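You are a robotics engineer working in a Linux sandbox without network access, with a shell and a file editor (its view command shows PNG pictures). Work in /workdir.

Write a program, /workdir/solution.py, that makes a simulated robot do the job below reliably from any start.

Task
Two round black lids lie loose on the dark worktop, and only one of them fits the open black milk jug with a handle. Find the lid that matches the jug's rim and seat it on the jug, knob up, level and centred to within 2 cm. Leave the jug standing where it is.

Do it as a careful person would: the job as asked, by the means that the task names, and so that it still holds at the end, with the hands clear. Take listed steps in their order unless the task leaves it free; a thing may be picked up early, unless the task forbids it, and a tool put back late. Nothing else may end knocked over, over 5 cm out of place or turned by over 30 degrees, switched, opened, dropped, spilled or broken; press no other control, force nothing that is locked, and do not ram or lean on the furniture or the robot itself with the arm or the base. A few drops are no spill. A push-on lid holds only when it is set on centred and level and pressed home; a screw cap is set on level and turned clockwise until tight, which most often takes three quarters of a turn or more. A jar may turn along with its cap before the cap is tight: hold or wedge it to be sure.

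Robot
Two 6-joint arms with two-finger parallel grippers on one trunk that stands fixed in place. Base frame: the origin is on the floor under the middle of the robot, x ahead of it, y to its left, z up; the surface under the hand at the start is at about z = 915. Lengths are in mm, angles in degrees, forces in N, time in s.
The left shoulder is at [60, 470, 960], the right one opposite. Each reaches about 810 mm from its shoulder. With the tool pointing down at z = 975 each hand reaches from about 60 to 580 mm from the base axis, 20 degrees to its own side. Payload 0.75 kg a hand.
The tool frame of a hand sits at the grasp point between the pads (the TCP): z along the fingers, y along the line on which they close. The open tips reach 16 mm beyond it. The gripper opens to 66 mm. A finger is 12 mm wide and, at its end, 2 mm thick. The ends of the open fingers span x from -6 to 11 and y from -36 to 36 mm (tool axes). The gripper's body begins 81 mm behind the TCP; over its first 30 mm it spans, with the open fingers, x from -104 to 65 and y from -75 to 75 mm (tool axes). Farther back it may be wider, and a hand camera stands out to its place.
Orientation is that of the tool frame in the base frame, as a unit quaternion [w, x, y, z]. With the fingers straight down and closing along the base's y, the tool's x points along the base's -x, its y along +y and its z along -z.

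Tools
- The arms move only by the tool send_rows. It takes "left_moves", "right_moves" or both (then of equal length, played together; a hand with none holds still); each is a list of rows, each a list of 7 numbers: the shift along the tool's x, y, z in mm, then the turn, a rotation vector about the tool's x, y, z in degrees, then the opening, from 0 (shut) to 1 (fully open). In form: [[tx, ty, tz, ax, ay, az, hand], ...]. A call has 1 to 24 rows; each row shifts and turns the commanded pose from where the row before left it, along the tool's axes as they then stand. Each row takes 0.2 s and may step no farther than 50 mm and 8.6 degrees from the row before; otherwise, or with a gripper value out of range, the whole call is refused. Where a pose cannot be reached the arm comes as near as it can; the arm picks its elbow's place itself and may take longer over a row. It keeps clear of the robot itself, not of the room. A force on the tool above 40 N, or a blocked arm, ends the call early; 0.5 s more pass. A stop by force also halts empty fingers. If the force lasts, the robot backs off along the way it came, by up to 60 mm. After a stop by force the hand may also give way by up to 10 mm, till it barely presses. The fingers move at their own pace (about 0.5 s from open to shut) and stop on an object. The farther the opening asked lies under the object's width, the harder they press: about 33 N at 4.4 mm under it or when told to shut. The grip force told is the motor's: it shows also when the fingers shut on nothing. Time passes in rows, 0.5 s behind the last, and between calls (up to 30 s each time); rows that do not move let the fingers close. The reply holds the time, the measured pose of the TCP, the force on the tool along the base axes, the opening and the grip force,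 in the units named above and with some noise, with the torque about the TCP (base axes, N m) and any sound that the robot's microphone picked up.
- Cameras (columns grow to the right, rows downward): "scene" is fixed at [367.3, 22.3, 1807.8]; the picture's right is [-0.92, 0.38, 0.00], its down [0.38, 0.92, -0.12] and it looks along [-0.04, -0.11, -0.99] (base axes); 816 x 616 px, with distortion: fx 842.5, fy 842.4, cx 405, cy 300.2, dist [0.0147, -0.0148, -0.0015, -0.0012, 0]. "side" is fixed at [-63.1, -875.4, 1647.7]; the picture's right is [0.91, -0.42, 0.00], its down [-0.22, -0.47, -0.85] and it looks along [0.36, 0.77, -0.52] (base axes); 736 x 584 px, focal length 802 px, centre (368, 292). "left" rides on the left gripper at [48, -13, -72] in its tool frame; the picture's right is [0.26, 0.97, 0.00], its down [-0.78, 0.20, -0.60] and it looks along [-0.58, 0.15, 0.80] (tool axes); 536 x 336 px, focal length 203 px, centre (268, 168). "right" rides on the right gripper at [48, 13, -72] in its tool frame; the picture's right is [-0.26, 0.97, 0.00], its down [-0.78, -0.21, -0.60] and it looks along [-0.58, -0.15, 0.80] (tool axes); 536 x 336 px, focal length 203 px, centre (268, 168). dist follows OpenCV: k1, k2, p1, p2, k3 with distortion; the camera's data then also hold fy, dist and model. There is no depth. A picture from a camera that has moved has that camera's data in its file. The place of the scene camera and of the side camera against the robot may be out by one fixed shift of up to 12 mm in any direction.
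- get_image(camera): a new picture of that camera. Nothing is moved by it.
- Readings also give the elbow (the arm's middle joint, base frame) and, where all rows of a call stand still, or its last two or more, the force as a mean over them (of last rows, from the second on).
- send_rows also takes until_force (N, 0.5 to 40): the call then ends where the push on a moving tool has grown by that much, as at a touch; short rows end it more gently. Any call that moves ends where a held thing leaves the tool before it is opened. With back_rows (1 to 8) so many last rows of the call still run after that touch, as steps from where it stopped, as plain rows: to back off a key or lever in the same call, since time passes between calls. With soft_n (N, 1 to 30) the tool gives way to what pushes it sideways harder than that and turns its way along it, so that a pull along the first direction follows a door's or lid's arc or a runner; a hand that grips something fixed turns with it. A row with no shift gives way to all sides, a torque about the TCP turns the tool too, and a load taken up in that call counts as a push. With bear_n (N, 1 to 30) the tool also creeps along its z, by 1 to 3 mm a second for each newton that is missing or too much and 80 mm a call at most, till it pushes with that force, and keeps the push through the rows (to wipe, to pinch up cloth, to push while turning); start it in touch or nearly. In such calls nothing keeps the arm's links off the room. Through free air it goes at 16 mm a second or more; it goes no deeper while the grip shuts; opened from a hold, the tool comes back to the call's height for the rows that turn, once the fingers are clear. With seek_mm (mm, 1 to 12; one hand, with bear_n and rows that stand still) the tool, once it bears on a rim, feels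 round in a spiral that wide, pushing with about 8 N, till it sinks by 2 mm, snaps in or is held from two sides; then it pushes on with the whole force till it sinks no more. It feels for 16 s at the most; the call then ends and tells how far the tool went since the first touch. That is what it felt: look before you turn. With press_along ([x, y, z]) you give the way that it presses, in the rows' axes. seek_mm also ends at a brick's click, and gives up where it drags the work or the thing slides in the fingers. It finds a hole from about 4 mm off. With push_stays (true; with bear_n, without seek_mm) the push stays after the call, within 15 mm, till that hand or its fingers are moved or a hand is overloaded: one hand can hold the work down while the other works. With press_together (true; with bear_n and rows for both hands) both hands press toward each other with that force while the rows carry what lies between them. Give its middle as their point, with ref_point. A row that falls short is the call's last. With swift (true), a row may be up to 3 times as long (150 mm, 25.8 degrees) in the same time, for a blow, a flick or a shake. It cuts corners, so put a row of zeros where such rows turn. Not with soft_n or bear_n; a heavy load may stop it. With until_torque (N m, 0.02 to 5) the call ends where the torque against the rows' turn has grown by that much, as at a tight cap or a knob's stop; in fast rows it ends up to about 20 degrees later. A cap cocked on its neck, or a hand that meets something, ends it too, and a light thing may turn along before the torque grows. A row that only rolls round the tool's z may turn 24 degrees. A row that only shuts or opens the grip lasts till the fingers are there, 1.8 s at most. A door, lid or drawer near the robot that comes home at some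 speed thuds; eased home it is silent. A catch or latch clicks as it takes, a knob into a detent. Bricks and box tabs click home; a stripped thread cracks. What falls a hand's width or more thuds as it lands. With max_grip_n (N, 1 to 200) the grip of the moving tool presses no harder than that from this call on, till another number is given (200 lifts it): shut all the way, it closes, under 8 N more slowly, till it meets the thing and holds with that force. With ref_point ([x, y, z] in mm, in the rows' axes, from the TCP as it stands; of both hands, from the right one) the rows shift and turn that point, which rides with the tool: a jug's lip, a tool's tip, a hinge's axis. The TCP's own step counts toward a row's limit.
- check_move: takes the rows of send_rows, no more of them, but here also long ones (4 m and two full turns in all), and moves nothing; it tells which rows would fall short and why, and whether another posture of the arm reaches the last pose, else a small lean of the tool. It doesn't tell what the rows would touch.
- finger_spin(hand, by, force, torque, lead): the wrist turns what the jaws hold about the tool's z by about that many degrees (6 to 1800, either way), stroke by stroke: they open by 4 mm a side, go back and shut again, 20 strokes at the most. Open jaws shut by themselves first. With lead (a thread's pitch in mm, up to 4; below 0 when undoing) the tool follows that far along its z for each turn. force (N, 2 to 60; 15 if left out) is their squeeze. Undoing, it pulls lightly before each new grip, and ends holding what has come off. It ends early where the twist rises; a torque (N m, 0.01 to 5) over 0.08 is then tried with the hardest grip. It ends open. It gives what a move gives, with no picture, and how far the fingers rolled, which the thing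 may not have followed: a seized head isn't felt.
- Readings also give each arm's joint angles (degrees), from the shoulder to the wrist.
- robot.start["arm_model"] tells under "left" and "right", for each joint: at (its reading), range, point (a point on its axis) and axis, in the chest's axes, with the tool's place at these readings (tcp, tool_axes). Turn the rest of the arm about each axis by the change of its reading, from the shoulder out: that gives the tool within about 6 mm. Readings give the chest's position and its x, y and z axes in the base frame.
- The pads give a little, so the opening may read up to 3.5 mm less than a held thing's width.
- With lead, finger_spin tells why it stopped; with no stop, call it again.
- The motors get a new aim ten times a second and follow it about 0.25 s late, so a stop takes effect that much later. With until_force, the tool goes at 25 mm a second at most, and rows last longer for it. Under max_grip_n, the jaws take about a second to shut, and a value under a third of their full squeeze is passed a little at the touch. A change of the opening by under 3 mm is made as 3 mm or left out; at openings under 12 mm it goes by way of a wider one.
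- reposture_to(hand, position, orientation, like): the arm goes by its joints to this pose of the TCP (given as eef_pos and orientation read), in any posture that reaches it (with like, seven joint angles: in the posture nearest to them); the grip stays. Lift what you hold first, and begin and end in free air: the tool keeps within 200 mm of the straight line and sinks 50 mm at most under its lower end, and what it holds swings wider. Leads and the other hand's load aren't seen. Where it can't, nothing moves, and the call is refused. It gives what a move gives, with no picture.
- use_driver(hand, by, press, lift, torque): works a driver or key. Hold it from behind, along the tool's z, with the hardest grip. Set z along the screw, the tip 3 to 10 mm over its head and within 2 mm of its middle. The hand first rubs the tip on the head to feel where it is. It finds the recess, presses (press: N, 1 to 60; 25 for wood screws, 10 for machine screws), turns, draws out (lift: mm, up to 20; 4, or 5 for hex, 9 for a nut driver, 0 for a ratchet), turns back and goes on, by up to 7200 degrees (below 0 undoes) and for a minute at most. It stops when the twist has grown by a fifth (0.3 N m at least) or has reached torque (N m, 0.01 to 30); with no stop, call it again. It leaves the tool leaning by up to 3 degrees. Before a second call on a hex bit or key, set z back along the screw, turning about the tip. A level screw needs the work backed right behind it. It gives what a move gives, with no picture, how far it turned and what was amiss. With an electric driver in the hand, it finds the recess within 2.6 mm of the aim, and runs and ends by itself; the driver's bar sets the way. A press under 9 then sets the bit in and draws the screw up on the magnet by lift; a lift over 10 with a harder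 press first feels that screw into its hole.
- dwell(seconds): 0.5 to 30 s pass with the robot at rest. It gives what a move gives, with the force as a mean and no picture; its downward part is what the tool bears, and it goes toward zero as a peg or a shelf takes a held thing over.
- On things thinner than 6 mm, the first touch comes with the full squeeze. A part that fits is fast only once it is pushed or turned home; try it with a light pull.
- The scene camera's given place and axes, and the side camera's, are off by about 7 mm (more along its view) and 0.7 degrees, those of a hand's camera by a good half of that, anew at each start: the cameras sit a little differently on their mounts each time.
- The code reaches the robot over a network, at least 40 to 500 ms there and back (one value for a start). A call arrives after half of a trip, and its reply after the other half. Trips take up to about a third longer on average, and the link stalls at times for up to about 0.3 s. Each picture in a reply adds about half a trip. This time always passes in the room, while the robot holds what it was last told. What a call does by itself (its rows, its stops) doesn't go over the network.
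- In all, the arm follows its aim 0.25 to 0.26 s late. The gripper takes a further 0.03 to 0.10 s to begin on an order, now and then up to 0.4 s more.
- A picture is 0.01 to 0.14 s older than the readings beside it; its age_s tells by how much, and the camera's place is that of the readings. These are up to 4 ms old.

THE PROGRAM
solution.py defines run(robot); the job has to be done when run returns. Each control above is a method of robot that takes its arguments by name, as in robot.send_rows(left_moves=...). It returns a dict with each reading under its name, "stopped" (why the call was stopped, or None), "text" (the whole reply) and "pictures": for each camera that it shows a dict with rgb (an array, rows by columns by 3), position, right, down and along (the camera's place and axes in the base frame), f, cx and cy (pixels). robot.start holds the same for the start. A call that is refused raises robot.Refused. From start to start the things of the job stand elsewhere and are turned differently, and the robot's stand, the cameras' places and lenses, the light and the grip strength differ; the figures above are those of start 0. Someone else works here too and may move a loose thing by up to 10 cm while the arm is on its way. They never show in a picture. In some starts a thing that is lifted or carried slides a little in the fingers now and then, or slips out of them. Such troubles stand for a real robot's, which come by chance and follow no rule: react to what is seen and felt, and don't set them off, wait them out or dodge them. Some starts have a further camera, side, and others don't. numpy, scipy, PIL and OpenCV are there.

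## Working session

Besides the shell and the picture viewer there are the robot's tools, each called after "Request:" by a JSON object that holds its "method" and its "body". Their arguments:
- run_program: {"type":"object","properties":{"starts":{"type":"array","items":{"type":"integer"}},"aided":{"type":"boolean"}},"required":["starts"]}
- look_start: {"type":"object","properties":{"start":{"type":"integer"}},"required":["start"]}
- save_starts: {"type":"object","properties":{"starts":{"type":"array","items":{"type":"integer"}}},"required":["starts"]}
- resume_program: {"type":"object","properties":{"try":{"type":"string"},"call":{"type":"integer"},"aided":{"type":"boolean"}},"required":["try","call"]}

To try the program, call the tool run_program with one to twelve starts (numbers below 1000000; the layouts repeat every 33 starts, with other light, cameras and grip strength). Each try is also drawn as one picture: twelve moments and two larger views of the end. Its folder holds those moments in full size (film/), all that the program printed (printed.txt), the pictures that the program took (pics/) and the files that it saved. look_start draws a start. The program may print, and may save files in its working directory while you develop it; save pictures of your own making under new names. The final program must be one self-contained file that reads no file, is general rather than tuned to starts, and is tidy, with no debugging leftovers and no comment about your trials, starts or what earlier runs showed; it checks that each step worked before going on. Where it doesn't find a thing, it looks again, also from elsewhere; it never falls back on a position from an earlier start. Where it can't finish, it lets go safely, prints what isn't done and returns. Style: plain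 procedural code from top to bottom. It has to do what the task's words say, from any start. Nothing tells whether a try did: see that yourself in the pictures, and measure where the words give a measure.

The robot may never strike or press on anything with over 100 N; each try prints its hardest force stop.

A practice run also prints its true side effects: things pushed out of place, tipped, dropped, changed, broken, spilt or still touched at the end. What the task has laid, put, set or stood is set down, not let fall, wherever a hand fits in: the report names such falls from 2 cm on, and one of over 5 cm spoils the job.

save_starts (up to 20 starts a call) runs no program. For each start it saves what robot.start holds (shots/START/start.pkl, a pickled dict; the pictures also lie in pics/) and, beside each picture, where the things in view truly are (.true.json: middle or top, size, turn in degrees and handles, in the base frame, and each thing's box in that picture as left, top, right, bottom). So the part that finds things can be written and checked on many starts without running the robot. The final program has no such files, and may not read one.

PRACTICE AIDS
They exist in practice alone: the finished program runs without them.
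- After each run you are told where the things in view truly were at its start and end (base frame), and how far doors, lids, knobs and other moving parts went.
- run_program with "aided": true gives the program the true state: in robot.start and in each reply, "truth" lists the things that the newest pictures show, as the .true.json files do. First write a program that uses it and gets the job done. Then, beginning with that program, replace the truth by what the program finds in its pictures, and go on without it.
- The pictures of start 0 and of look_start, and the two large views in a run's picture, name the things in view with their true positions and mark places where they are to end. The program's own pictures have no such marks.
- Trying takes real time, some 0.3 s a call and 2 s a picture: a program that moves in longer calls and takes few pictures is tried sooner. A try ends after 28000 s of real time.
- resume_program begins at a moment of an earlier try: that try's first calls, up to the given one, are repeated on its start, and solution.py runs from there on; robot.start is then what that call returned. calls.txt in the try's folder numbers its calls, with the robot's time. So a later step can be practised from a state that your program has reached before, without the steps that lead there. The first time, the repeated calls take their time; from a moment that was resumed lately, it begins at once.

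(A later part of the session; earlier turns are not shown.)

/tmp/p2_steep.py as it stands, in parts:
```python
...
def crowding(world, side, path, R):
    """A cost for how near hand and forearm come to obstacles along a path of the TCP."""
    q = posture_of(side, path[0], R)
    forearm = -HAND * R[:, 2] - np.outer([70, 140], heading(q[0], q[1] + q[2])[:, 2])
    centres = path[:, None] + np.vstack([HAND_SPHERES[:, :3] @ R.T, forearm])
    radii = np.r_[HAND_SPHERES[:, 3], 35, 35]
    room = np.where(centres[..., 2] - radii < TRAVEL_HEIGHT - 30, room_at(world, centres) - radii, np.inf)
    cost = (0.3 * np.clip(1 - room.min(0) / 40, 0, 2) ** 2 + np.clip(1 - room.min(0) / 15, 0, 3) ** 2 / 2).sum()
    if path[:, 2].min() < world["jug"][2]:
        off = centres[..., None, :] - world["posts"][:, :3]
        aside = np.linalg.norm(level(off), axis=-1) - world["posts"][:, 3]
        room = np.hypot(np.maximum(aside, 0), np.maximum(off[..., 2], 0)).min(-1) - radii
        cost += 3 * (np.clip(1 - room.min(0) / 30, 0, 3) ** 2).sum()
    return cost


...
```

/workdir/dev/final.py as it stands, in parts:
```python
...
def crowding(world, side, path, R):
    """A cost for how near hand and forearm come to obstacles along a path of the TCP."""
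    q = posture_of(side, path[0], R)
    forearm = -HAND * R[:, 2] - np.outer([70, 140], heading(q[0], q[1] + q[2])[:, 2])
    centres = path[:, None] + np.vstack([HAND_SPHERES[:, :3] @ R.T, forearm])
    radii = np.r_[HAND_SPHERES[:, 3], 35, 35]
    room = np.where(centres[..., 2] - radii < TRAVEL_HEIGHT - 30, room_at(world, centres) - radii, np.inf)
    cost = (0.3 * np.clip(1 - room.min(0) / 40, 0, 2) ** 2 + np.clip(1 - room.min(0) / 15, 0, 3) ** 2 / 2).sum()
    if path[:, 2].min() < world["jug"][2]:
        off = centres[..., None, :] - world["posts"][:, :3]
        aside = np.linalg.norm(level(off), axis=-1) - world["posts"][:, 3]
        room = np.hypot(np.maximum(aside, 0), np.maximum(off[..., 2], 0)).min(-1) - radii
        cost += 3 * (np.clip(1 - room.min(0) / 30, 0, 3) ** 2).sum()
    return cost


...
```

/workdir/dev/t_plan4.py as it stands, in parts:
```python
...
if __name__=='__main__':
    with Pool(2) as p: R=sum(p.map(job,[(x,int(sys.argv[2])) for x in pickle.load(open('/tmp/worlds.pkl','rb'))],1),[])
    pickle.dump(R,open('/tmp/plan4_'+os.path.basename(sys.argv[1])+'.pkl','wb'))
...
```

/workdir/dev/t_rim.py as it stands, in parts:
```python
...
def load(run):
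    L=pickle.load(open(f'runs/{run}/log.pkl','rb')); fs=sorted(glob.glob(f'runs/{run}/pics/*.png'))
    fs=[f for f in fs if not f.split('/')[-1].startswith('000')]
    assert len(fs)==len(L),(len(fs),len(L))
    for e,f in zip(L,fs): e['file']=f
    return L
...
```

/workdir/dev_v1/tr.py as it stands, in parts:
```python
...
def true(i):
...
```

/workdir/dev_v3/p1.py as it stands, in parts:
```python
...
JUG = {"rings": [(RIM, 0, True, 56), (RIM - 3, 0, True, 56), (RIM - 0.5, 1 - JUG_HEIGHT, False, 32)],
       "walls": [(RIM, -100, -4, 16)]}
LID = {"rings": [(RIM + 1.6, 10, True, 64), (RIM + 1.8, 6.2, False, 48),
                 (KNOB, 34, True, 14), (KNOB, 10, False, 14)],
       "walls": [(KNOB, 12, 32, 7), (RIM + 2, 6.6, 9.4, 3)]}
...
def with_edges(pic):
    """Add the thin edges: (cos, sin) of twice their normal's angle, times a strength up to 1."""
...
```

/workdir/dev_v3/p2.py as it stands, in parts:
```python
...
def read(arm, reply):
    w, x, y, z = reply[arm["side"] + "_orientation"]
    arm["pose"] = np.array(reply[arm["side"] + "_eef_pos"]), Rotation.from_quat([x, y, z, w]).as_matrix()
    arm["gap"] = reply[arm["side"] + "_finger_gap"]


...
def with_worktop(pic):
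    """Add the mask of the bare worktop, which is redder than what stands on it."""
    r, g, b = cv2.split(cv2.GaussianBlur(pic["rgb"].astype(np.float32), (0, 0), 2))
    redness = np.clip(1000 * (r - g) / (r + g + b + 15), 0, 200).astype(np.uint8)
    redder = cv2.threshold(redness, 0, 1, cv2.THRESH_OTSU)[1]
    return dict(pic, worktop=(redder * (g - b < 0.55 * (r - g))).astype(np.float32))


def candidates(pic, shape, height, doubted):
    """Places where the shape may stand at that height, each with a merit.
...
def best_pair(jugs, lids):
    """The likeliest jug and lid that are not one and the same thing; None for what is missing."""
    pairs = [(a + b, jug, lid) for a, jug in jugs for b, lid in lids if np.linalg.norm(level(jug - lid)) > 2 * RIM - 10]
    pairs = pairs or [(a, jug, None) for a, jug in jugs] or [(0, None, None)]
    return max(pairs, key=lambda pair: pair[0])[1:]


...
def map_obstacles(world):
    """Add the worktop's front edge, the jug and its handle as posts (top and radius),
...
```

View /tmp/a.png

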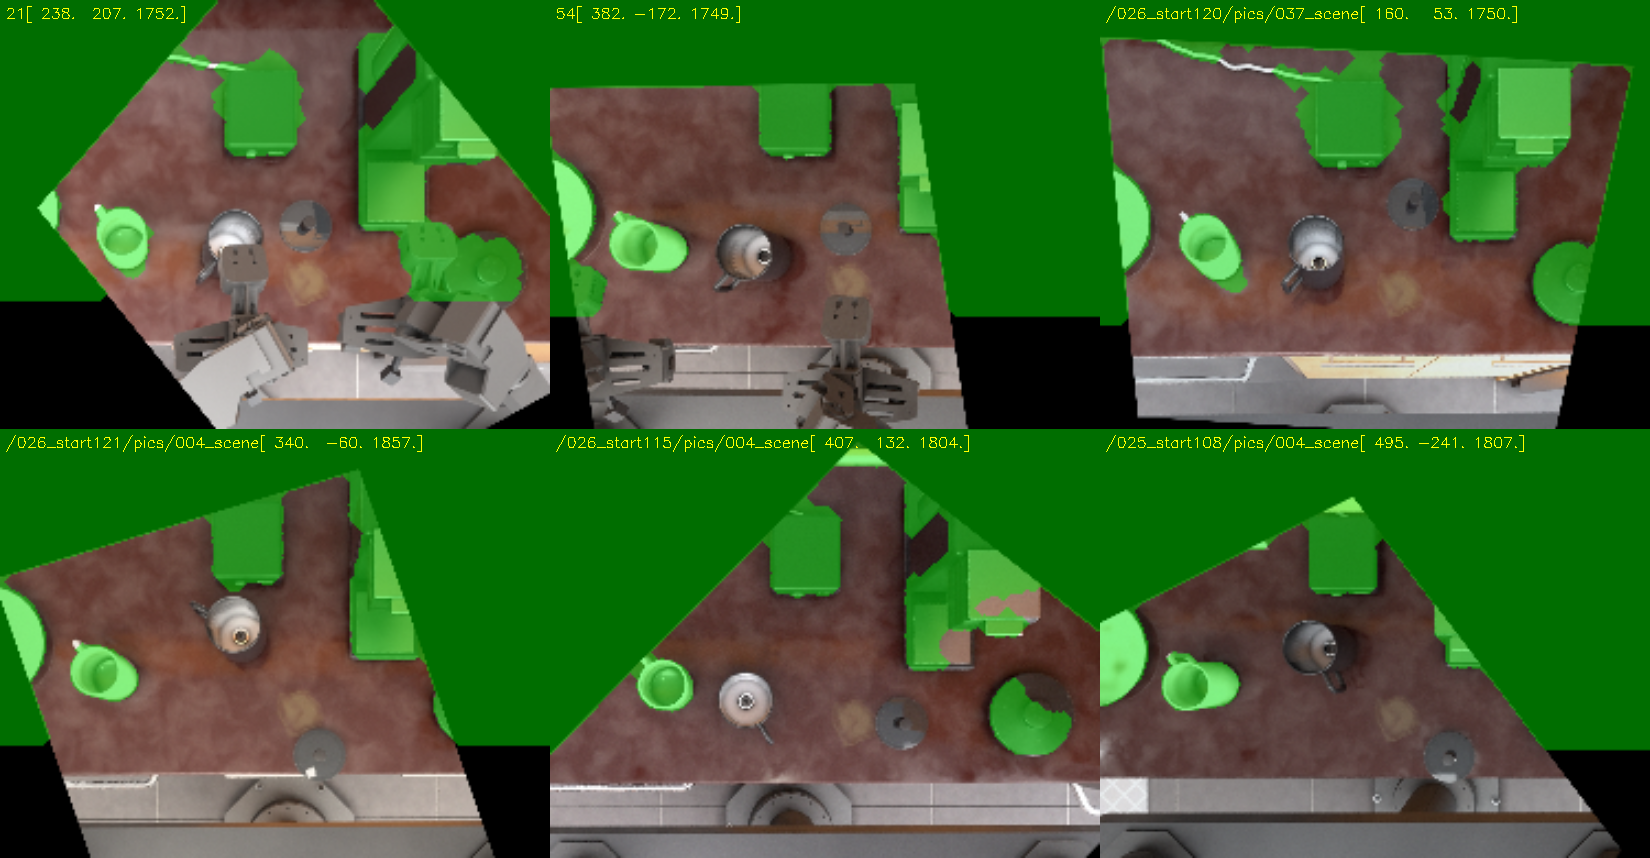

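```bash
cd /workdir; cat > dev/t_cache.py <<'E'
import sys,pickle,json,glob,re; sys.path.insert(0,'dev')
exec(open('dev/p1.py').read()+open('dev/p2.py').read())
from tr import true
from multiprocessing import Pool
def loadpic(b):
    pic={k:(np.array(v) if isinstance(v,list) else v) for k,v in json.load(open(b+'.json')).items()}
    pic['rgb']=cv2.imread(b+'.png')[:,:,::-1].copy(); return pic
def job(k):
    i,f=k; pic=with_worktop(with_edges(loadpic(f[:-4])))
    jug,lid=best_pair(candidates(pic,JUG,1025.,[]),candidates(pic,LID,915.,[])); t=true(i)
    if lid is None or np.linalg.norm(lid[:2]-t['lid'])>35 or np.linalg.norm(jug[:2]-t['jug'])>35: print('skip',f,jug,lid); return None
    sh=np.r_[t['jug'],1025]-jug; w=dict(pic=dict(pic,position=pic['position']+sh),jug=jug+sh,lid=lid+sh,on_jug=False); map_obstacles(w)
    w['pic']={'position':w['pic']['position']}
    return i,w,t
if __name__=='__main__':
    J={}
    for d in sorted(glob.glob('runs/0*_start*')):
        if int(d[5:8])<14: continue
        F=[f for f in sorted(glob.glob(d+'/pics/*_scene.png')) if '/000_' not in f]
        if F: J[int(d.split('start')[1])]=F[0]
    with Pool(2) as p: R=[r for r in p.map(job,sorted(J.items())) if r]
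    pickle.dump(R,open('/tmp/worlds.pkl','wb')); print(len(R),[r[0] for r in R])
E
export OMP_NUM_THREADS=1; time python3 dev/t_cache.py; time python3 dev/t_plan4.py dev/p2.py 8
```

```text
66 [1, 3, 5, 6, 9, 10, 18, 19, 20, 21, 22, 23, 28, 33, 35, 37, 40, 41, 44, 45, 46, 47, 48, 49, 50, 57, 58, 59, 60, 62, 63, 64, 65, 83, 84, 85, 86, 87, 88, 89, 90, 91, 92, 93, 100, 101, 102, 103, 104, 105, 106, 107, 108, 109, 110, 111, 112, 113, 114, 115, 116, 117, 118, 119, 120, 121]
21.2 [574. -11.] left t 61 cost 26.4  pick sw 48 el 8 (50, -3) put sw 24 el 91 (70, 99)
21.3 [545.  -8.] left t 61 cost 20.1  pick sw 48 el 32 (60, -8) put sw 24 el 91 (79, 99)
21.4 [579. -71.] left t 61 cost 32.8  pick sw 24 el 21 (17, -4) put sw 24 el 91 (34, 99)
21.5 [559. -20.] left t 61 cost 23.3  pick sw 48 el 16 (45, 1) put sw 24 el 91 (64, 99)
87.2 [525.  25.] right t 55 cost 13.0  pick sw -16 el 59 (56, -14) put sw 0 el 46 (56, 99)
87.6 [549. -26.] right t 55 cost 5.6  pick sw -40 el 49 (31, 7) put sw 0 el 46 (31, 99)
87.7 [583. -53.] right t 55 cost 11.6  pick sw -48 el 34 (8, 6) put sw 0 el 46 (8, 99)
120.1 [547. -59.] left t 61 cost 14.0  pick sw 32 el 33 (26, 4) put sw 48 el 77 (47, 99)
120.3 [566.   1.] left t 61 cost 26.5  pick sw 56 el 0 (52, -8) put sw 48 el 77 (82, 99)
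120.4 [568. -27.] left t 61 cost 22.0  pick sw 48 el 0 (39, 4) put sw 48 el 77 (60, 99)
120.7 [559.  27.] left t 58 cost 35.5  pick sw 56 el 22 (76, -20) put sw 56 el 68 (99, 99)
unmoved 66 relays 3 steep 0 clear<0,5,10,15 [0, 0, 0, 2] time 3.3
moved 462 relays 18 steep 0 clear<0,5,10,15 [6, 9, 11, 22] time 4.6
real	1m39.708s
user	2m46.112s
sys	0m16.276s

real	3m44.390s
user	7m1.339s
sys	0m0.106s
```

```bash
cd /workdir; sed -i "s|for x in pickle.load(open('/tmp/worlds.pkl','rb'))\]|for x in pickle.load(open('/tmp/worlds.pkl','rb')) if len(sys.argv)<4 or x[0]%33==21]|" dev/t_plan4.py; python3 - <<'E'
s=open('dev/p2.py').read(); st=open('/tmp/p2_steep.py').read()
old='cost += 3 * (np.clip(1 - room.min(0) / 30, 0, 3) ** 2).sum()'
assert old in s
open('/tmp/p2_w12.py','w').write(s.replace(old,old.replace('3 * (','12 * (')))
open('/tmp/p2_w30.py','w').write(s.replace(old,'cost += (3 * np.clip(1 - room.min(0) / 30, 0, 3) ** 2 + 30 * np.clip(1 - room.min(0) / 18, 0, 3) ** 2).sum()'))
open('/tmp/p2_sw30.py','w').write(st.replace(old,'cost += (3 * np.clip(1 - room.min(0) / 30, 0, 3) ** 2 + 30 * np.clip(1 - room.min(0) / 18, 0, 3) ** 2).sum()'))
E
export OMP_NUM_THREADS=1; for v in dev/p2.py /tmp/p2_w12.py /tmp/p2_w30.py /tmp/p2_sw30.py; do echo == $v; python3 dev/t_plan4.py $v 14 x; done
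```

```text
== dev/p2.py
21.2 [574. -11.] left t 61 cost 26.4  pick sw 48 el 8 (50, -3) put sw 24 el 91 (70, 99)
21.3 [545.  -8.] left t 61 cost 20.1  pick sw 48 el 32 (60, -8) put sw 24 el 91 (79, 99)
21.4 [579. -71.] left t 61 cost 32.8  pick sw 24 el 21 (17, -4) put sw 24 el 91 (34, 99)
21.5 [559. -20.] left t 61 cost 23.3  pick sw 48 el 16 (45, 1) put sw 24 el 91 (64, 99)
21.10 [557. -40.] left t 61 cost 25.7  pick sw 40 el 25 (35, 5) put sw 24 el 91 (54, 99)
21.11 [582. -32.] left t 61 cost 27.8  pick sw 32 el 30 (46, -8) put sw 24 el 91 (62, 99)
21.12 [551. -79.] left t 61 cost 29.4  pick sw 24 el 31 (17, 0) put sw 24 el 91 (30, 99)
21.13 [548. -38.] left t 61 cost 24.4  pick sw 40 el 31 (39, 2) put sw 24 el 91 (60, 99)
87.2 [525.  25.] right t 55 cost 13.0  pick sw -16 el 59 (56, -14) put sw 0 el 46 (56, 99)
87.6 [549. -26.] right t 55 cost 5.6  pick sw -40 el 49 (31, 7) put sw 0 el 46 (31, 99)
87.7 [583. -53.] right t 55 cost 11.6  pick sw -48 el 34 (8, 6) put sw 0 el 46 (8, 99)
87.10 [555. -26.] right t 55 cost 6.6  pick sw -40 el 47 (29, 6) put sw 0 el 46 (29, 99)
87.13 [539. -15.] right t 55 cost 6.0  pick sw -32 el 56 (37, 7) put sw 0 el 46 (37, 99)
120.1 [547. -59.] left t 61 cost 14.0  pick sw 32 el 33 (26, 4) put sw 48 el 77 (47, 99)
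120.3 [566.   1.] left t 61 cost 26.5  pick sw 56 el 0 (52, -8) put sw 48 el 77 (82, 99)
120.4 [568. -27.] left t 61 cost 22.0  pick sw 48 el 0 (39, 4) put sw 48 el 77 (60, 99)
120.7 [559.  27.] left t 58 cost 35.5  pick sw 56 el 22 (76, -20) put sw 56 el 68 (99, 99)
120.8 [530.   5.] left t 61 cost 18.9  pick sw 56 el 30 (67, -10) put sw 48 el 77 (90, 99)
120.11 [563.  26.] left t 61 cost 35.1  pick sw 56 el 21 (74, -18) put sw 48 el 77 (98, 99)
120.12 [553. -34.] left t 61 cost 15.9  pick sw 40 el 30 (42, -1) put sw 48 el 77 (61, 99)
unmoved 3 relays 0 steep 0 clear<0,5,10,15 [0, 0, 0, 1] time 3.3
moved 39 relays 0 steep 0 clear<0,5,10,15 [10, 15, 20, 24] time 5.3
== /tmp/p2_w12.py
21.2 [574. -11.] left t 61 cost 48.7  pick sw 48 el 8 (50, -3) put sw 24 el 91 (70, 99)
21.3 [545.  -8.] left t 61 cost 40.9  pick sw 56 el 6 (50, 0) put sw 24 el 91 (73, 99)
21.4 [579. -71.] left t 61 cost 39.2  pick sw 32 el 0 (9, 13) put sw 24 el 91 (29, 99)
21.5 [559. -20.] left t 61 cost 38.2  pick sw 48 el 16 (45, 1) put sw 24 el 91 (64, 99)
21.11 [582. -32.] left t 61 cost 43.3  pick sw 40 el 11 (38, 0) put sw 24 el 91 (55, 99)
87.2 [525.  25.] right t 58 cost 32.6  pick sw -8 el 64 (47, -5) put sw -8 el 49 (47, 99)
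87.7 [583. -53.] right t 55 cost 14.9  pick sw -48 el 34 (8, 6) put sw 0 el 46 (8, 99)
120.3 [566.   1.] right t 61 cost 42.1  pick sw -24 el 54 (32, 8) put sw -24 el 45 (32, 99)
120.8 [530.   5.] right t 61 cost 34.2  pick sw -16 el 67 (43, 6) put sw -24 el 45 (43, 99)
unmoved 3 relays 0 steep 0 clear<0,5,10,15 [0, 0, 0, 0] time 3.9
moved 39 relays 0 steep 0 clear<0,5,10,15 [2, 5, 9, 15] time 5.2
== /tmp/p2_w30.py
21.4 [579. -71.] left t 61 cost 37.7  pick sw 32 el 0 (9, 13) put sw 24 el 91 (29, 99)
87.2 [525.  25.] right t 55 cost 40.0  pick sw 16 el 59 (-2, 17) put sw 0 el 46 (21, 99)
87.7 [583. -53.] right t 55 cost 12.7  pick sw -48 el 34 (8, 6) put sw 0 el 46 (8, 99)
120.8 [530.   5.] right t 61 cost 40.4  pick sw -16 el 67 (43, 6) put sw -24 el 45 (43, 99)
unmoved 3 relays 0 steep 0 clear<0,5,10,15 [0, 0, 0, 0] time 3.3
moved 39 relays 0 steep 0 clear<0,5,10,15 [1, 1, 4, 11] time 4.9
== /tmp/p2_sw30.py
21.4 [579. -71.] left t 61 cost 37.7  pick sw 32 el 0 (9, 13) put sw 24 el 91 (29, 99)
87.2 [525.  25.] right t 55 cost 40.0  pick sw 16 el 59 (-2, 17) put sw 0 el 46 (21, 99)
87.7 [583. -53.] right t 55 cost 12.7  pick sw -48 el 34 (8, 6) put sw 0 el 46 (8, 99)
120.8 [530.   5.] right t 61 cost 40.4  pick sw -16 el 67 (43, 6) put sw -24 el 45 (43, 99)
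unmoved 3 relays 0 steep 0 clear<0,5,10,15 [0, 0, 0, 0] time 3.3
moved 39 relays 0 steep 0 clear<0,5,10,15 [1, 1, 4, 11] time 5.0
```

```bash
cd /workdir; python3 - <<'E'
p='dev/p2.py'; s=open(p).read()
old='        cost += 3 * (np.clip(1 - room.min(0) / 30, 0, 3) ** 2).sum()\n'
new='        cost += (3 * np.clip(1 - room.min(0) / 30, 0, 3) ** 2 + 30 * np.clip(1 - room.min(0) / 18, 0, 3) ** 2).sum()\n'
if old in s: s=s.replace(old,new)
old='''    """A cost for how near hand and forearm come to obstacles along a path of the TCP."""'''
new='''    """A cost for how near hand and forearm come to obstacles along a path of the TCP.

    The jug counts most: its height is known, while the other things may be lower than the hand.
    """'''
if old in s: s=s.replace(old,new)
open(p,'w').write(s)
E
sh dev/build.sh clean; awk 'length>120{print FNR": "length}' solution.py; diff dev_v3/final.py solution.py
cp /tmp/plan4_p2.py.pkl /tmp/plan4_old.pkl; export OMP_NUM_THREADS=1; time python3 dev/t_plan4.py dev/p2.py 8
```

```text
831 dev/final.py
525c525,528
<     """A cost for how near hand and forearm come to obstacles along a path of the TCP."""
---
>     """A cost for how near hand and forearm come to obstacles along a path of the TCP.
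> 
>     The jug counts most: its height is known, while the other things may be lower than the hand.
>     """
536c539
<         cost += 3 * (np.clip(1 - room.min(0) / 30, 0, 3) ** 2).sum()
---
>         cost += (3 * np.clip(1 - room.min(0) / 30, 0, 3) ** 2 + 30 * np.clip(1 - room.min(0) / 18, 0, 3) ** 2).sum()
21.4 [579. -71.] left t 61 cost 37.7  pick sw 32 el 0 (9, 13) put sw 24 el 91 (29, 99)
87.2 [525.  25.] right t 55 cost 40.0  pick sw 16 el 59 (-2, 17) put sw 0 el 46 (21, 99)
87.7 [583. -53.] right t 55 cost 12.7  pick sw -48 el 34 (8, 6) put sw 0 el 46 (8, 99)
113.7 [587. -57.] right t 61 cost 26.8  pick sw 0 el 70 (5, 26) put sw -8 el 27 (34, 99)
unmoved 66 relays 3 steep 0 clear<0,5,10,15 [0, 0, 0, 1] time 3.6
moved 462 relays 18 steep 0 clear<0,5,10,15 [1, 1, 4, 13] time 5.2
real	3m59.337s
user	7m27.816s
sys	0m0.158s
```

Request:
{"method": "run_program", "body": {"starts": [122,123,124,125,126,127,128,129,130,131,132,153]}}

```text
start 122: the program ran to its end; ended at 87 s after 48 calls; force stops 0; side effects: none; picture: runs/028_start122/film.png
truly, at the start (base frame, mm): frother lid middle [463.0, -99.0, 932.0], turned 58.0 degrees; frother jug middle [635.0, -21.0, 970.0], turned 92.0 degrees; blender lid middle [510.0, -360.0, 934.0], turned 0.0 degrees; capsule lid middle [678.0, -200.0, 1147.0], turned to -0.0 degrees (shut 0.0, open 100.0); used mug middle [573.0, 291.0, 961.0], turned 40.0 degrees; dishwasher rinse button middle [398.0, 310.0, 830.0], slid to -0.0 (shut 0.0, open 2.0); frother whisk middle [636.0, -42.0, 929.0], turned to 0.0 degrees (shut 0.0, open 360.0); dishwasher wash button middle [398.0, 360.0, 830.0], slid to -0.0 (shut 0.0, open 2.0)
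truly, at the end (base frame, mm): frother lid middle [636.0, -41.0, 1036.0], turned 44.0 degrees; frother jug middle [635.0, -21.0, 970.0], turned 92.0 degrees; dishwasher wash button middle [398.0, 360.0, 830.0], slid to -0.0 (shut 0.0, open 2.0); blender lid middle [510.0, -360.0, 934.0], turned 0.0 degrees; dishwasher rinse button middle [398.0, 310.0, 830.0], slid to -0.0 (shut 0.0, open 2.0)
truly, parts that move: capsule lid turns from 0 (shut) to 100 (open) degrees: -0 at the start, -0 to -0 on the way, -0 at the end; dishwasher rinse button slides from 0 (shut) to 2 (open) mm: -0 at the start, -0 to -0 on the way, -0 at the end; frother whisk turns from 0 (shut) to 360 (open) degrees: 0 at the start, 0 to 0 on the way, 0 at the end; dishwasher wash button slides from 0 (shut) to 2 (open) mm: -0 at the start, -0 to -0 on the way, -0 at the end; short coffee button slides from 0 (shut) to 2 (open) mm: -0 at the start, -0 to -0 on the way, -0 at the end; long coffee button slides from 0 (shut) to 2 (open) mm: -0 at the start, -0 to -0 on the way, -0 at the end; frother button slides from 0 (shut) to 2 (open) mm: -0 at the start, -0 to -0 on the way, -0 at the end; pot cupboard left door turns from 0 (shut) to 88 (open) degrees: 0 at the start, 0 to 0 on the way, 0 at the end
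The lid is seated on the jug.

start 123: the program ran to its end; ended at 85 s after 49 calls; force stops 2, the hardest at 40 N; side effects: none; picture: runs/028_start123/film.png
truly, at the start (base frame, mm): frother lid middle [524.0, -43.0, 932.0], turned 13.0 degrees; frother jug middle [677.0, 100.0, 970.0], turned 42.0 degrees; dishwasher rinse button middle [448.0, 310.0, 830.0], slid to -0.0 (shut 0.0, open 2.0); used mug middle [623.0, 291.0, 961.0], turned 40.0 degrees; dishwasher wash button middle [448.0, 360.0, 830.0], slid to -0.0 (shut 0.0, open 2.0); frother whisk middle [662.0, 86.0, 929.0], turned to 0.0 degrees (shut 0.0, open 360.0)
truly, at the end (base frame, mm): frother lid middle [663.0, 85.0, 1036.0], turned 32.0 degrees; frother jug middle [677.0, 100.0, 970.0], turned 42.0 degrees
truly, parts that move: dishwasher rinse button slides from 0 (shut) to 2 (open) mm: -0 at the start, -0 to -0 on the way, -0 at the end; dishwasher wash button slides from 0 (shut) to 2 (open) mm: -0 at the start, -0 to -0 on the way, -0 at the end; frother whisk turns from 0 (shut) to 360 (open) degrees: 0 at the start, 0 to 0 on the way, -0 at the end; frother button slides from 0 (shut) to 2 (open) mm: -0 at the start, -0 to -0 on the way, -0 at the end; capsule lid turns from 0 (shut) to 100 (open) degrees: -0 at the start, -0 to -0 on the way, -0 at the end; pot cupboard left door turns from 0 (shut) to 88 (open) degrees: 0 at the start, 0 to 0 on the way, 0 at the end
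The lid is seated on the jug.

start 124: the program ran to its end; ended at 99 s after 52 calls; force stops 0; side effects: none; picture: runs/028_start124/film.png
truly, at the start (base frame, mm): frother lid middle [478.0, -191.0, 932.0], turned -154.0 degrees; frother jug middle [453.0, 71.0, 970.0], turned 22.0 degrees; frother whisk middle [434.0, 63.0, 929.0], turned to 0.0 degrees (shut 0.0, open 360.0); blender lid middle [510.0, -360.0, 934.0], turned 0.0 degrees; capsule lid middle [678.0, -200.0, 1147.0], turned to -0.0 degrees (shut 0.0, open 100.0); used mug middle [573.0, 291.0, 961.0], turned 40.0 degrees; dishwasher rinse button middle [398.0, 310.0, 830.0], slid to -0.0 (shut 0.0, open 2.0); dishwasher wash button middle [398.0, 360.0, 830.0], slid to -0.0 (shut 0.0, open 2.0)
truly, at the end (base frame, mm): frother lid middle [433.0, 64.0, 1036.0], turned -112.0 degrees; frother jug middle [453.0, 71.0, 970.0], turned 22.0 degrees; dishwasher wash button middle [398.0, 360.0, 830.0], slid to -0.0 (shut 0.0, open 2.0); blender lid middle [510.0, -360.0, 934.0], turned 0.0 degrees; dishwasher rinse button middle [398.0, 310.0, 830.0], slid to -0.0 (shut 0.0, open 2.0)
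truly, parts that move: frother whisk turns from 0 (shut) to 360 (open) degrees: 0 at the start, 0 to 0 on the way, 0 at the end; capsule lid turns from 0 (shut) to 100 (open) degrees: -0 at the start, -0 to -0 on the way, -0 at the end; dishwasher rinse button slides from 0 (shut) to 2 (open) mm: -0 at the start, -0 to -0 on the way, -0 at the end; dishwasher wash button slides from 0 (shut) to 2 (open) mm: -0 at the start, -0 to -0 on the way, -0 at the end; frother button slides from 0 (shut) to 2 (open) mm: -0 at the start, -0 to -0 on the way, -0 at the end
The lid is seated on the jug.

start 125: the program ran to its end; ended at 87 s after 47 calls; force stops 0; side effects: none; picture: runs/028_start125/film.png
truly, at the start (base frame, mm): frother lid middle [462.0, -132.0, 932.0], turned 72.0 degrees; frother jug middle [510.0, 61.0, 970.0], turned 118.0 degrees; dishwasher wash button middle [398.0, 360.0, 830.0], slid to -0.0 (shut 0.0, open 2.0); frother whisk middle [520.0, 43.0, 929.0], turned to 0.0 degrees (shut 0.0, open 360.0); dishwasher rinse button middle [398.0, 310.0, 830.0], slid to -0.0 (shut 0.0, open 2.0); used mug middle [573.0, 291.0, 961.0], turned 40.0 degrees; used plate middle [620.0, 500.0, 927.0], turned 40.0 degrees; blender lid middle [510.0, -360.0, 934.0], turned 0.0 degrees; capsule lid middle [678.0, -200.0, 1147.0], turned to -0.0 degrees (shut 0.0, open 100.0)
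truly, at the end (base frame, mm): frother lid middle [521.0, 42.0, 1036.0], turned 95.0 degrees; frother jug middle [510.0, 61.0, 970.0], turned 118.0 degrees; dishwasher wash button middle [398.0, 360.0, 830.0], slid to -0.0 (shut 0.0, open 2.0); blender lid middle [510.0, -360.0, 934.0], turned 0.0 degrees; dishwasher rinse button middle [398.0, 310.0, 830.0], slid to -0.0 (shut 0.0, open 2.0)
truly, parts that move: dishwasher wash button slides from 0 (shut) to 2 (open) mm: -0 at the start, -0 to -0 on the way, -0 at the end; frother whisk turns from 0 (shut) to 360 (open) degrees: 0 at the start, 0 to 0 on the way, -0 at the end; dishwasher rinse button slides from 0 (shut) to 2 (open) mm: -0 at the start, -0 to -0 on the way, -0 at the end; capsule lid turns from 0 (shut) to 100 (open) degrees: -0 at the start, -0 to -0 on the way, -0 at the end; short coffee button slides from 0 (shut) to 2 (open) mm: -0 at the start, -0 to -0 on the way, -0 at the end; long coffee button slides from 0 (shut) to 2 (open) mm: -0 at the start, -0 to -0 on the way, -0 at the end; frother button slides from 0 (shut) to 2 (open) mm: -0 at the start, -0 to -0 on the way, -0 at the end; pot cupboard left door turns from 0 (shut) to 88 (open) degrees: 0 at the start, 0 to 0 on the way, 0 at the end
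The lid is seated on the jug.

start 126: the program ran to its end; ended at 94 s after 57 calls; force stops 0; side effects: none; picture: runs/028_start126/film.png
truly, at the start (base frame, mm): frother lid middle [477.0, -212.0, 932.0], turned 117.0 degrees; frother jug middle [448.0, 60.0, 970.0], turned -66.0 degrees; frother whisk middle [439.0, 79.0, 929.0], turned to 0.0 degrees (shut 0.0, open 360.0); blender lid middle [510.0, -360.0, 934.0], turned 0.0 degrees; capsule lid middle [678.0, -200.0, 1147.0], turned to -0.0 degrees (shut 0.0, open 100.0); used mug middle [573.0, 291.0, 961.0], turned 40.0 degrees; dishwasher wash button middle [398.0, 360.0, 830.0], slid to -0.0 (shut 0.0, open 2.0)
truly, at the end (base frame, mm): frother lid middle [441.0, 79.0, 1036.0], turned -172.0 degrees; frother jug middle [448.0, 60.0, 970.0], turned -66.0 degrees; dishwasher wash button middle [398.0, 360.0, 830.0], slid to -0.0 (shut 0.0, open 2.0); blender lid middle [510.0, -360.0, 934.0], turned 0.0 degrees
truly, parts that move: frother whisk turns from 0 (shut) to 360 (open) degrees: 0 at the start, 0 to 0 on the way, -0 at the end; capsule lid turns from 0 (shut) to 100 (open) degrees: -0 at the start, -0 to -0 on the way, -0 at the end; dishwasher wash button slides from 0 (shut) to 2 (open) mm: -0 at the start, -0 to -0 on the way, -0 at the end; short coffee button slides from 0 (shut) to 2 (open) mm: -0 at the start, -0 to -0 on the way, -0 at the end; frother button slides from 0 (shut) to 2 (open) mm: -0 at the start, -0 to -0 on the way, -0 at the end; long coffee button slides from 0 (shut) to 2 (open) mm: -0 at the start, -0 to -0 on the way, -0 at the end; pot cupboard right door turns from 0 (shut) to 88 (open) degrees: 0 at the start, 0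 to 0 on the way, 0 at the end
The lid is seated on the jug.

start 127: the program ran to its end; ended at 116 s after 83 calls; force stops 3, the hardest at 40 N; side effects: none; picture: runs/028_start127/film.png
truly, at the start (base frame, mm): frother lid middle [511.0, -128.0, 932.0], turned -78.0 degrees; frother jug middle [475.0, 121.0, 970.0], turned -37.0 degrees; frother whisk middle [458.0, 134.0, 929.0], turned to 0.0 degrees (shut 0.0, open 360.0); blender lid middle [510.0, -310.0, 934.0], turned 0.0 degrees; capsule lid middle [678.0, -150.0, 1147.0], turned to -0.0 degrees (shut 0.0, open 100.0); used mug middle [573.0, 341.0, 961.0], turned 40.0 degrees; dishwasher rinse button middle [398.0, 360.0, 830.0], slid to -0.0 (shut 0.0, open 2.0)
truly, at the end (base frame, mm): frother lid middle [459.0, 133.0, 1036.0], turned -39.0 degrees; frother jug middle [474.0, 122.0, 970.0], turned -38.0 degrees; blender lid middle [510.0, -310.0, 934.0], turned 0.0 degrees
truly, parts that move: frother whisk turns from 0 (shut) to 360 (open) degrees: 0 at the start, 0 to 0 on the way, 0 at the end; capsule lid turns from 0 (shut) to 100 (open) degrees: -0 at the start, -0 to -0 on the way, -0 at the end; dishwasher rinse button slides from 0 (shut) to 2 (open) mm: -0 at the start, -0 to -0 on the way, -0 at the end; dishwasher wash button slides from 0 (shut) to 2 (open) mm: -0 at the start, -0 to -0 on the way, -0 at the end; frother button slides from 0 (shut) to 2 (open) mm: -0 at the start, -0 to -0 on the way, -0 at the end; short coffee button slides from 0 (shut) to 2 (open) mm: -0 at the start, -0 to -0 on the way, -0 at the end; long coffee button slides from 0 (shut) to 2 (open) mm: -0 at the start, -0 to -0 on the way, -0 at the end
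The lid is seated on the jug.

start 128: the program ran to its end; ended at 139 s after 80 calls; force stops 0; side effects: none; picture: runs/028_start128/film.png
truly, at the start (base frame, mm): frother lid middle [510.0, -82.0, 932.0], turned -22.0 degrees; frother jug middle [639.0, 140.0, 970.0], turned 94.0 degrees; used mug middle [573.0, 291.0, 961.0], turned 40.0 degrees; dishwasher rinse button middle [398.0, 310.0, 830.0], slid to -0.0 (shut 0.0, open 2.0); blender lid middle [510.0, -360.0, 934.0], turned 0.0 degrees; capsule lid middle [678.0, -200.0, 1147.0], turned to -0.0 degrees (shut 0.0, open 100.0); frother whisk middle [640.0, 119.0, 929.0], turned to 0.0 degrees (shut 0.0, open 360.0)
truly, at the end (base frame, mm): frother lid middle [640.0, 118.0, 1036.0], turned 46.0 degrees; frother jug middle [639.0, 140.0, 970.0], turned 94.0 degrees; blender lid middle [510.0, -360.0, 934.0], turned 0.0 degrees
truly, parts that move: dishwasher rinse button slides from 0 (shut) to 2 (open) mm: -0 at the start, -0 to -0 on the way, -0 at the end; capsule lid turns from 0 (shut) to 100 (open) degrees: -0 at the start, -0 to -0 on the way, -0 at the end; frother whisk turns from 0 (shut) to 360 (open) degrees: 0 at the start, 0 to 0 on the way, -0 at the end; frother button slides from 0 (shut) to 2 (open) mm: -0 at the start, -0 to -0 on the way, -0 at the end; short coffee button slides from 0 (shut) to 2 (open) mm: -0 at the start, -0 to -0 on the way, -0 at the end; long coffee button slides from 0 (shut) to 2 (open) mm: -0 at the start, -0 to -0 on the way, -0 at the end; pot cupboard left door turns from 0 (shut) to 88 (open) degrees: 0 at the start, 0 to 0 on the way, 0 at the end
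The lid is seated on the jug.

start 129: the program ran to its end; ended at 88 s after 42 calls; force stops 0; side effects: none; picture: runs/028_start129/film.png
truly, at the start (base frame, mm): frother lid middle [529.0, -96.0, 932.0], turned 69.0 degrees; frother jug middle [533.0, 86.0, 970.0], turned -78.0 degrees; frother whisk middle [529.0, 106.0, 929.0], turned to 0.0 degrees (shut 0.0, open 360.0); dishwasher rinse button middle [448.0, 310.0, 830.0], slid to -0.0 (shut 0.0, open 2.0); used mug middle [623.0, 291.0, 961.0], turned 40.0 degrees; dishwasher wash button middle [448.0, 360.0, 830.0], slid to -0.0 (shut 0.0, open 2.0)
truly, at the end (base frame, mm): frother lid middle [529.0, 108.0, 1036.0], turned 72.0 degrees; frother jug middle [533.0, 86.0, 970.0], turned -78.0 degrees
truly, parts that move: frother whisk turns from 0 (shut) to 360 (open) degrees: 0 at the start, 0 to 0 on the way, -0 at the end; dishwasher rinse button slides from 0 (shut) to 2 (open) mm: -0 at the start, -0 to -0 on the way, -0 at the end; dishwasher wash button slides from 0 (shut) to 2 (open) mm: -0 at the start, -0 to -0 on the way, -0 at the end; frother button slides from 0 (shut) to 2 (open) mm: -0 at the start, -0 to -0 on the way, -0 at the end; capsule lid turns from 0 (shut) to 100 (open) degrees: -0 at the start, -0 to -0 on the way, -0 at the end; pot cupboard left door turns from 0 (shut) to 88 (open) degrees: 0 at the start, 0 to 0 on the way, 0 at the end
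The lid is seated on the jug.

start 130: the program ran to its end; ended at 92 s after 52 calls; force stops 0; side effects: none; picture: runs/028_start130/film.png
truly, at the start (base frame, mm): frother lid middle [392.0, -37.0, 932.0], turned -3.0 degrees; frother jug middle [513.0, 50.0, 970.0], turned -80.0 degrees; frother whisk middle [509.0, 71.0, 929.0], turned to 0.0 degrees (shut 0.0, open 360.0); used mug middle [523.0, 291.0, 961.0], turned 40.0 degrees; capsule lid middle [628.0, -200.0, 1147.0], turned to -0.0 degrees (shut 0.0, open 100.0); blender lid middle [460.0, -360.0, 934.0], turned 0.0 degrees; dishwasher rinse button middle [348.0, 310.0, 830.0], slid to -0.0 (shut 0.0, open 2.0); dishwasher wash button middle [348.0, 360.0, 830.0], slid to -0.0 (shut 0.0, open 2.0)
truly, at the end (base frame, mm): frother lid middle [510.0, 72.0, 1036.0], turned 14.0 degrees; frother jug middle [513.0, 50.0, 970.0], turned -80.0 degrees; blender lid middle [460.0, -360.0, 934.0], turned 0.0 degrees; dishwasher wash button middle [348.0, 360.0, 830.0], slid to -0.0 (shut 0.0, open 2.0); dishwasher rinse button middle [348.0, 310.0, 830.0], slid to -0.0 (shut 0.0, open 2.0); used mug middle [523.0, 291.0, 961.0], turned 40.0 degrees
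truly, parts that move: frother whisk turns from 0 (shut) to 360 (open) degrees: 0 at the start, 0 to 0 on the way, -0 at the end; capsule lid turns from 0 (shut) to 100 (open) degrees: -0 at the start, -0 to -0 on the way, -0 at the end; dishwasher rinse button slides from 0 (shut) to 2 (open) mm: -0 at the start, -0 to -0 on the way, -0 at the end; dishwasher wash button slides from 0 (shut) to 2 (open) mm: -0 at the start, -0 to -0 on the way, -0 at the end; short coffee button slides from 0 (shut) to 2 (open) mm: -0 at the start, -0 to -0 on the way, -0 at the end; long coffee button slides from 0 (shut) to 2 (open) mm: -0 at the start, -0 to -0 on the way, -0 at the end; frother button slides from 0 (shut) to 2 (open) mm: -0 at the start, -0 to -0 on the way, -0 at the end; pot cupboard left door turns from 0 (shut) to 88 (open) degrees: 0 at the start, 0 to 0 on the way, 0 at the end
The lid is seated on the jug.

start 131: the program ran to its end; ended at 86 s after 49 calls; force stops 0; side effects: none; picture: runs/028_start131/film.png
truly, at the start (base frame, mm): frother lid middle [429.0, -43.0, 932.0], turned 111.0 degrees; frother jug middle [467.0, 105.0, 970.0], turned -35.0 degrees; frother whisk middle [450.0, 117.0, 929.0], turned to 0.0 degrees (shut 0.0, open 360.0); used mug middle [573.0, 291.0, 961.0], turned 40.0 degrees; dishwasher rinse button middle [398.0, 310.0, 830.0], slid to -0.0 (shut 0.0, open 2.0); dishwasher wash button middle [398.0, 360.0, 830.0], slid to -0.0 (shut 0.0, open 2.0); blender lid middle [510.0, -360.0, 934.0], turned 0.0 degrees; capsule lid middle [678.0, -200.0, 1147.0], turned to -0.0 degrees (shut 0.0, open 100.0)
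truly, at the end (base frame, mm): frother lid middle [451.0, 118.0, 1036.0], turned 133.0 degrees; frother jug middle [467.0, 105.0, 970.0], turned -35.0 degrees; dishwasher wash button middle [398.0, 360.0, 830.0], slid to -0.0 (shut 0.0, open 2.0); blender lid middle [510.0, -360.0, 934.0], turned 0.0 degrees; dishwasher rinse button middle [398.0, 310.0, 830.0], slid to -0.0 (shut 0.0, open 2.0)
truly, parts that move: frother whisk turns from 0 (shut) to 360 (open) degrees: 0 at the start, 0 to 0 on the way, -0 at the end; dishwasher rinse button slides from 0 (shut) to 2 (open) mm: -0 at the start, -0 to -0 on the way, -0 at the end; dishwasher wash button slides from 0 (shut) to 2 (open) mm: -0 at the start, -0 to -0 on the way, -0 at the end; capsule lid turns from 0 (shut) to 100 (open) degrees: -0 at the start, -0 to -0 on the way, -0 at the end; frother button slides from 0 (shut) to 2 (open) mm: -0 at the start, -0 to -0 on the way, -0 at the end; pot cupboard left door turns from 0 (shut) to 88 (open) degrees: 0 at the start, 0 to 0 on the way, 0 at the end
The lid is seated on the jug.

start 132: the program ran to its end; ended at 101 s after 52 calls; force stops 0; side effects: none; picture: runs/028_start132/film.png
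truly, at the start (base frame, mm): frother lid middle [362.0, -175.0, 932.0], turned 5.0 degrees; frother jug middle [520.0, -42.0, 970.0], turned -20.0 degrees; capsule lid middle [578.0, -200.0, 1147.0], turned to -0.0 degrees (shut 0.0, open 100.0); blender lid middle [410.0, -360.0, 934.0], turned 0.0 degrees; frother whisk middle [500.0, -35.0, 929.0], turned to 0.0 degrees (shut 0.0, open 360.0); used mug middle [473.0, 291.0, 961.0], turned 40.0 degrees; dishwasher rinse button middle [298.0, 310.0, 830.0], slid to -0.0 (shut 0.0, open 2.0); frother button middle [623.0, 55.0, 935.0], slid to -0.0 (shut 0.0, open 2.0); long coffee button middle [680.0, -226.0, 1142.0], slid to -0.0 (shut 0.0, open 2.0); short coffee button middle [680.0, -174.0, 1142.0], slid to -0.0 (shut 0.0, open 2.0); capsule coffee machine middle [658.0, -200.0, 1027.0], turned -90.0 degrees; dishwasher wash button middle [298.0, 360.0, 830.0], slid to -0.0 (shut 0.0, open 2.0)
truly, at the end (base frame, mm): frother lid middle [501.0, -35.0, 1036.0], turned 13.0 degrees; frother jug middle [519.0, -42.0, 970.0], turned -20.0 degrees; blender lid middle [410.0, -360.0, 934.0], turned 0.0 degrees; dishwasher wash button middle [298.0, 360.0, 830.0], slid to -0.0 (shut 0.0, open 2.0); dishwasher rinse button middle [298.0, 310.0, 830.0], slid to -0.0 (shut 0.0, open 2.0); used mug middle [473.0, 291.0, 961.0], turned 40.0 degrees; used plate middle [520.0, 500.0, 927.0], turned 40.0 degrees
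truly, parts that move: capsule lid turns from 0 (shut) to 100 (open) degrees: -0 at the start, -0 to -0 on the way, -0 at the end; frother whisk turns from 0 (shut) to 360 (open) degrees: 0 at the start, 0 to 0 on the way, 0 at the end; dishwasher rinse button slides from 0 (shut) to 2 (open) mm: -0 at the start, -0 to -0 on the way, -0 at the end; frother button slides from 0 (shut) to 2 (open) mm: -0 at the start, -0 to -0 on the way, -0 at the end; long coffee button slides from 0 (shut) to 2 (open) mm: -0 at the start, -0 to -0 on the way, -0 at the end; short coffee button slides from 0 (shut) to 2 (open) mm: -0 at the start, -0 to -0 on the way, -0 at the end; dishwasher wash button slides from 0 (shut) to 2 (open) mm: -0 at the start, -0 to -0 on the way, -0 at the end
The lid is seated on the jug.

start 153: the program ran to its end; ended at 86 s after 49 calls; force stops 0; side effects: none; picture: runs/028_start153/film.png
truly, at the start (base frame, mm): frother lid middle [496.0, -45.0, 932.0], turned 95.0 degrees; frother jug middle [432.0, 112.0, 970.0], turned 137.0 degrees; used mug middle [473.0, 291.0, 961.0], turned 40.0 degrees; frother whisk middle [447.0, 98.0, 929.0], turned to 0.0 degrees (shut 0.0, open 360.0); capsule lid middle [578.0, -200.0, 1147.0], turned to -0.0 degrees (shut 0.0, open 100.0); blender lid middle [410.0, -360.0, 934.0], turned 0.0 degrees; short coffee button middle [680.0, -174.0, 1142.0], slid to -0.0 (shut 0.0, open 2.0); capsule coffee machine middle [658.0, -200.0, 1027.0], turned -90.0 degrees; frother button middle [623.0, 55.0, 935.0], slid to -0.0 (shut 0.0, open 2.0); long coffee button middle [680.0, -226.0, 1142.0], slid to -0.0 (shut 0.0, open 2.0)
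truly, at the end (base frame, mm): frother lid middle [446.0, 99.0, 1036.0], turned 146.0 degrees; frother jug middle [432.0, 112.0, 970.0], turned 138.0 degrees; blender lid middle [410.0, -360.0, 934.0], turned 0.0 degrees; used mug middle [473.0, 291.0, 961.0], turned 40.0 degrees; used plate middle [520.0, 500.0, 927.0], turned 40.0 degrees
truly, parts that move: frother whisk turns from 0 (shut) to 360 (open) degrees: 0 at the start, 0 to 0 on the way, 0 at the end; capsule lid turns from 0 (shut) to 100 (open) degrees: -0 at the start, -0 to -0 on the way, -0 at the end; short coffee button slides from 0 (shut) to 2 (open) mm: -0 at the start, -0 to -0 on the way, -0 at the end; frother button slides from 0 (shut) to 2 (open) mm: -0 at the start, -0 to -0 on the way, -0 at the end; long coffee button slides from 0 (shut) to 2 (open) mm: -0 at the start, -0 to -0 on the way, -0 at the end
The lid is seated on the jug.
```

```bash
cd /workdir; cmp solution.py runs/028_start153/solution.py && echo "same file as tried"; grep -c "truth\|pickle\|open(" solution.py; python3 - <<'E'
import numpy as np,cv2,glob
D={122:((636,-41),(635,-21),92,(635,-21)),123:((663,85),(677,100),42,(677,100)),124:((433,64),(453,71),22,(453,71)),125:((521,42),(510,61),118,(510,61)),
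126:((441,79),(448,60),-66,(448,60)),127:((459,133),(474,122),-38,(475,121)),128:((640,118),(639,140),94,(639,140)),129:((529,108),(533,86),-78,(533,86)),
130:((510,72),(513,50),-80,(513,50)),131:((451,118),(467,105),-35,(467,105)),132:((501,-35),(519,-42),-20,(520,-42)),153:((446,99),(432,112),138,(432,112))}
ims=[]
for k,(l,j,y,j0) in D.items():
    a=np.radians(y); c=np.array(j)-21*np.array([np.cos(a),np.sin(a)])
    print(k,'off centre %.1f'%np.linalg.norm(l-c),'jug moved %.1f'%np.linalg.norm(np.subtract(j,j0)))
    im=cv2.resize(cv2.imread(sorted(glob.glob(f'runs/028_start{k}/pics/*_scene.png'))[-1]),(408,308),interpolation=cv2.INTER_AREA)
    cv2.putText(im,str(k),(5,20),0,.7,(0,255,255),2); ims.append(im)
cv2.imwrite('/tmp/a.png',np.vstack([np.hstack(ims[i:i+4]) for i in (0,4,8)]))
E
```

```text
same file as tried
0
122 off centre 1.0 jug moved 0.0
123 off centre 1.9 jug moved 0.0
124 off centre 1.0 jug moved 0.0
125 off centre 1.2 jug moved 0.0
126 off centre 1.6 jug moved 0.0
127 off centre 2.5 jug moved 1.4
128 off centre 1.1 jug moved 0.0
129 off centre 1.5 jug moved 0.0
130 off centre 1.5 jug moved 0.0
131 off centre 1.5 jug moved 0.0
132 off centre 1.7 jug moved 1.0
153 off centre 1.9 jug moved 0.0
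```

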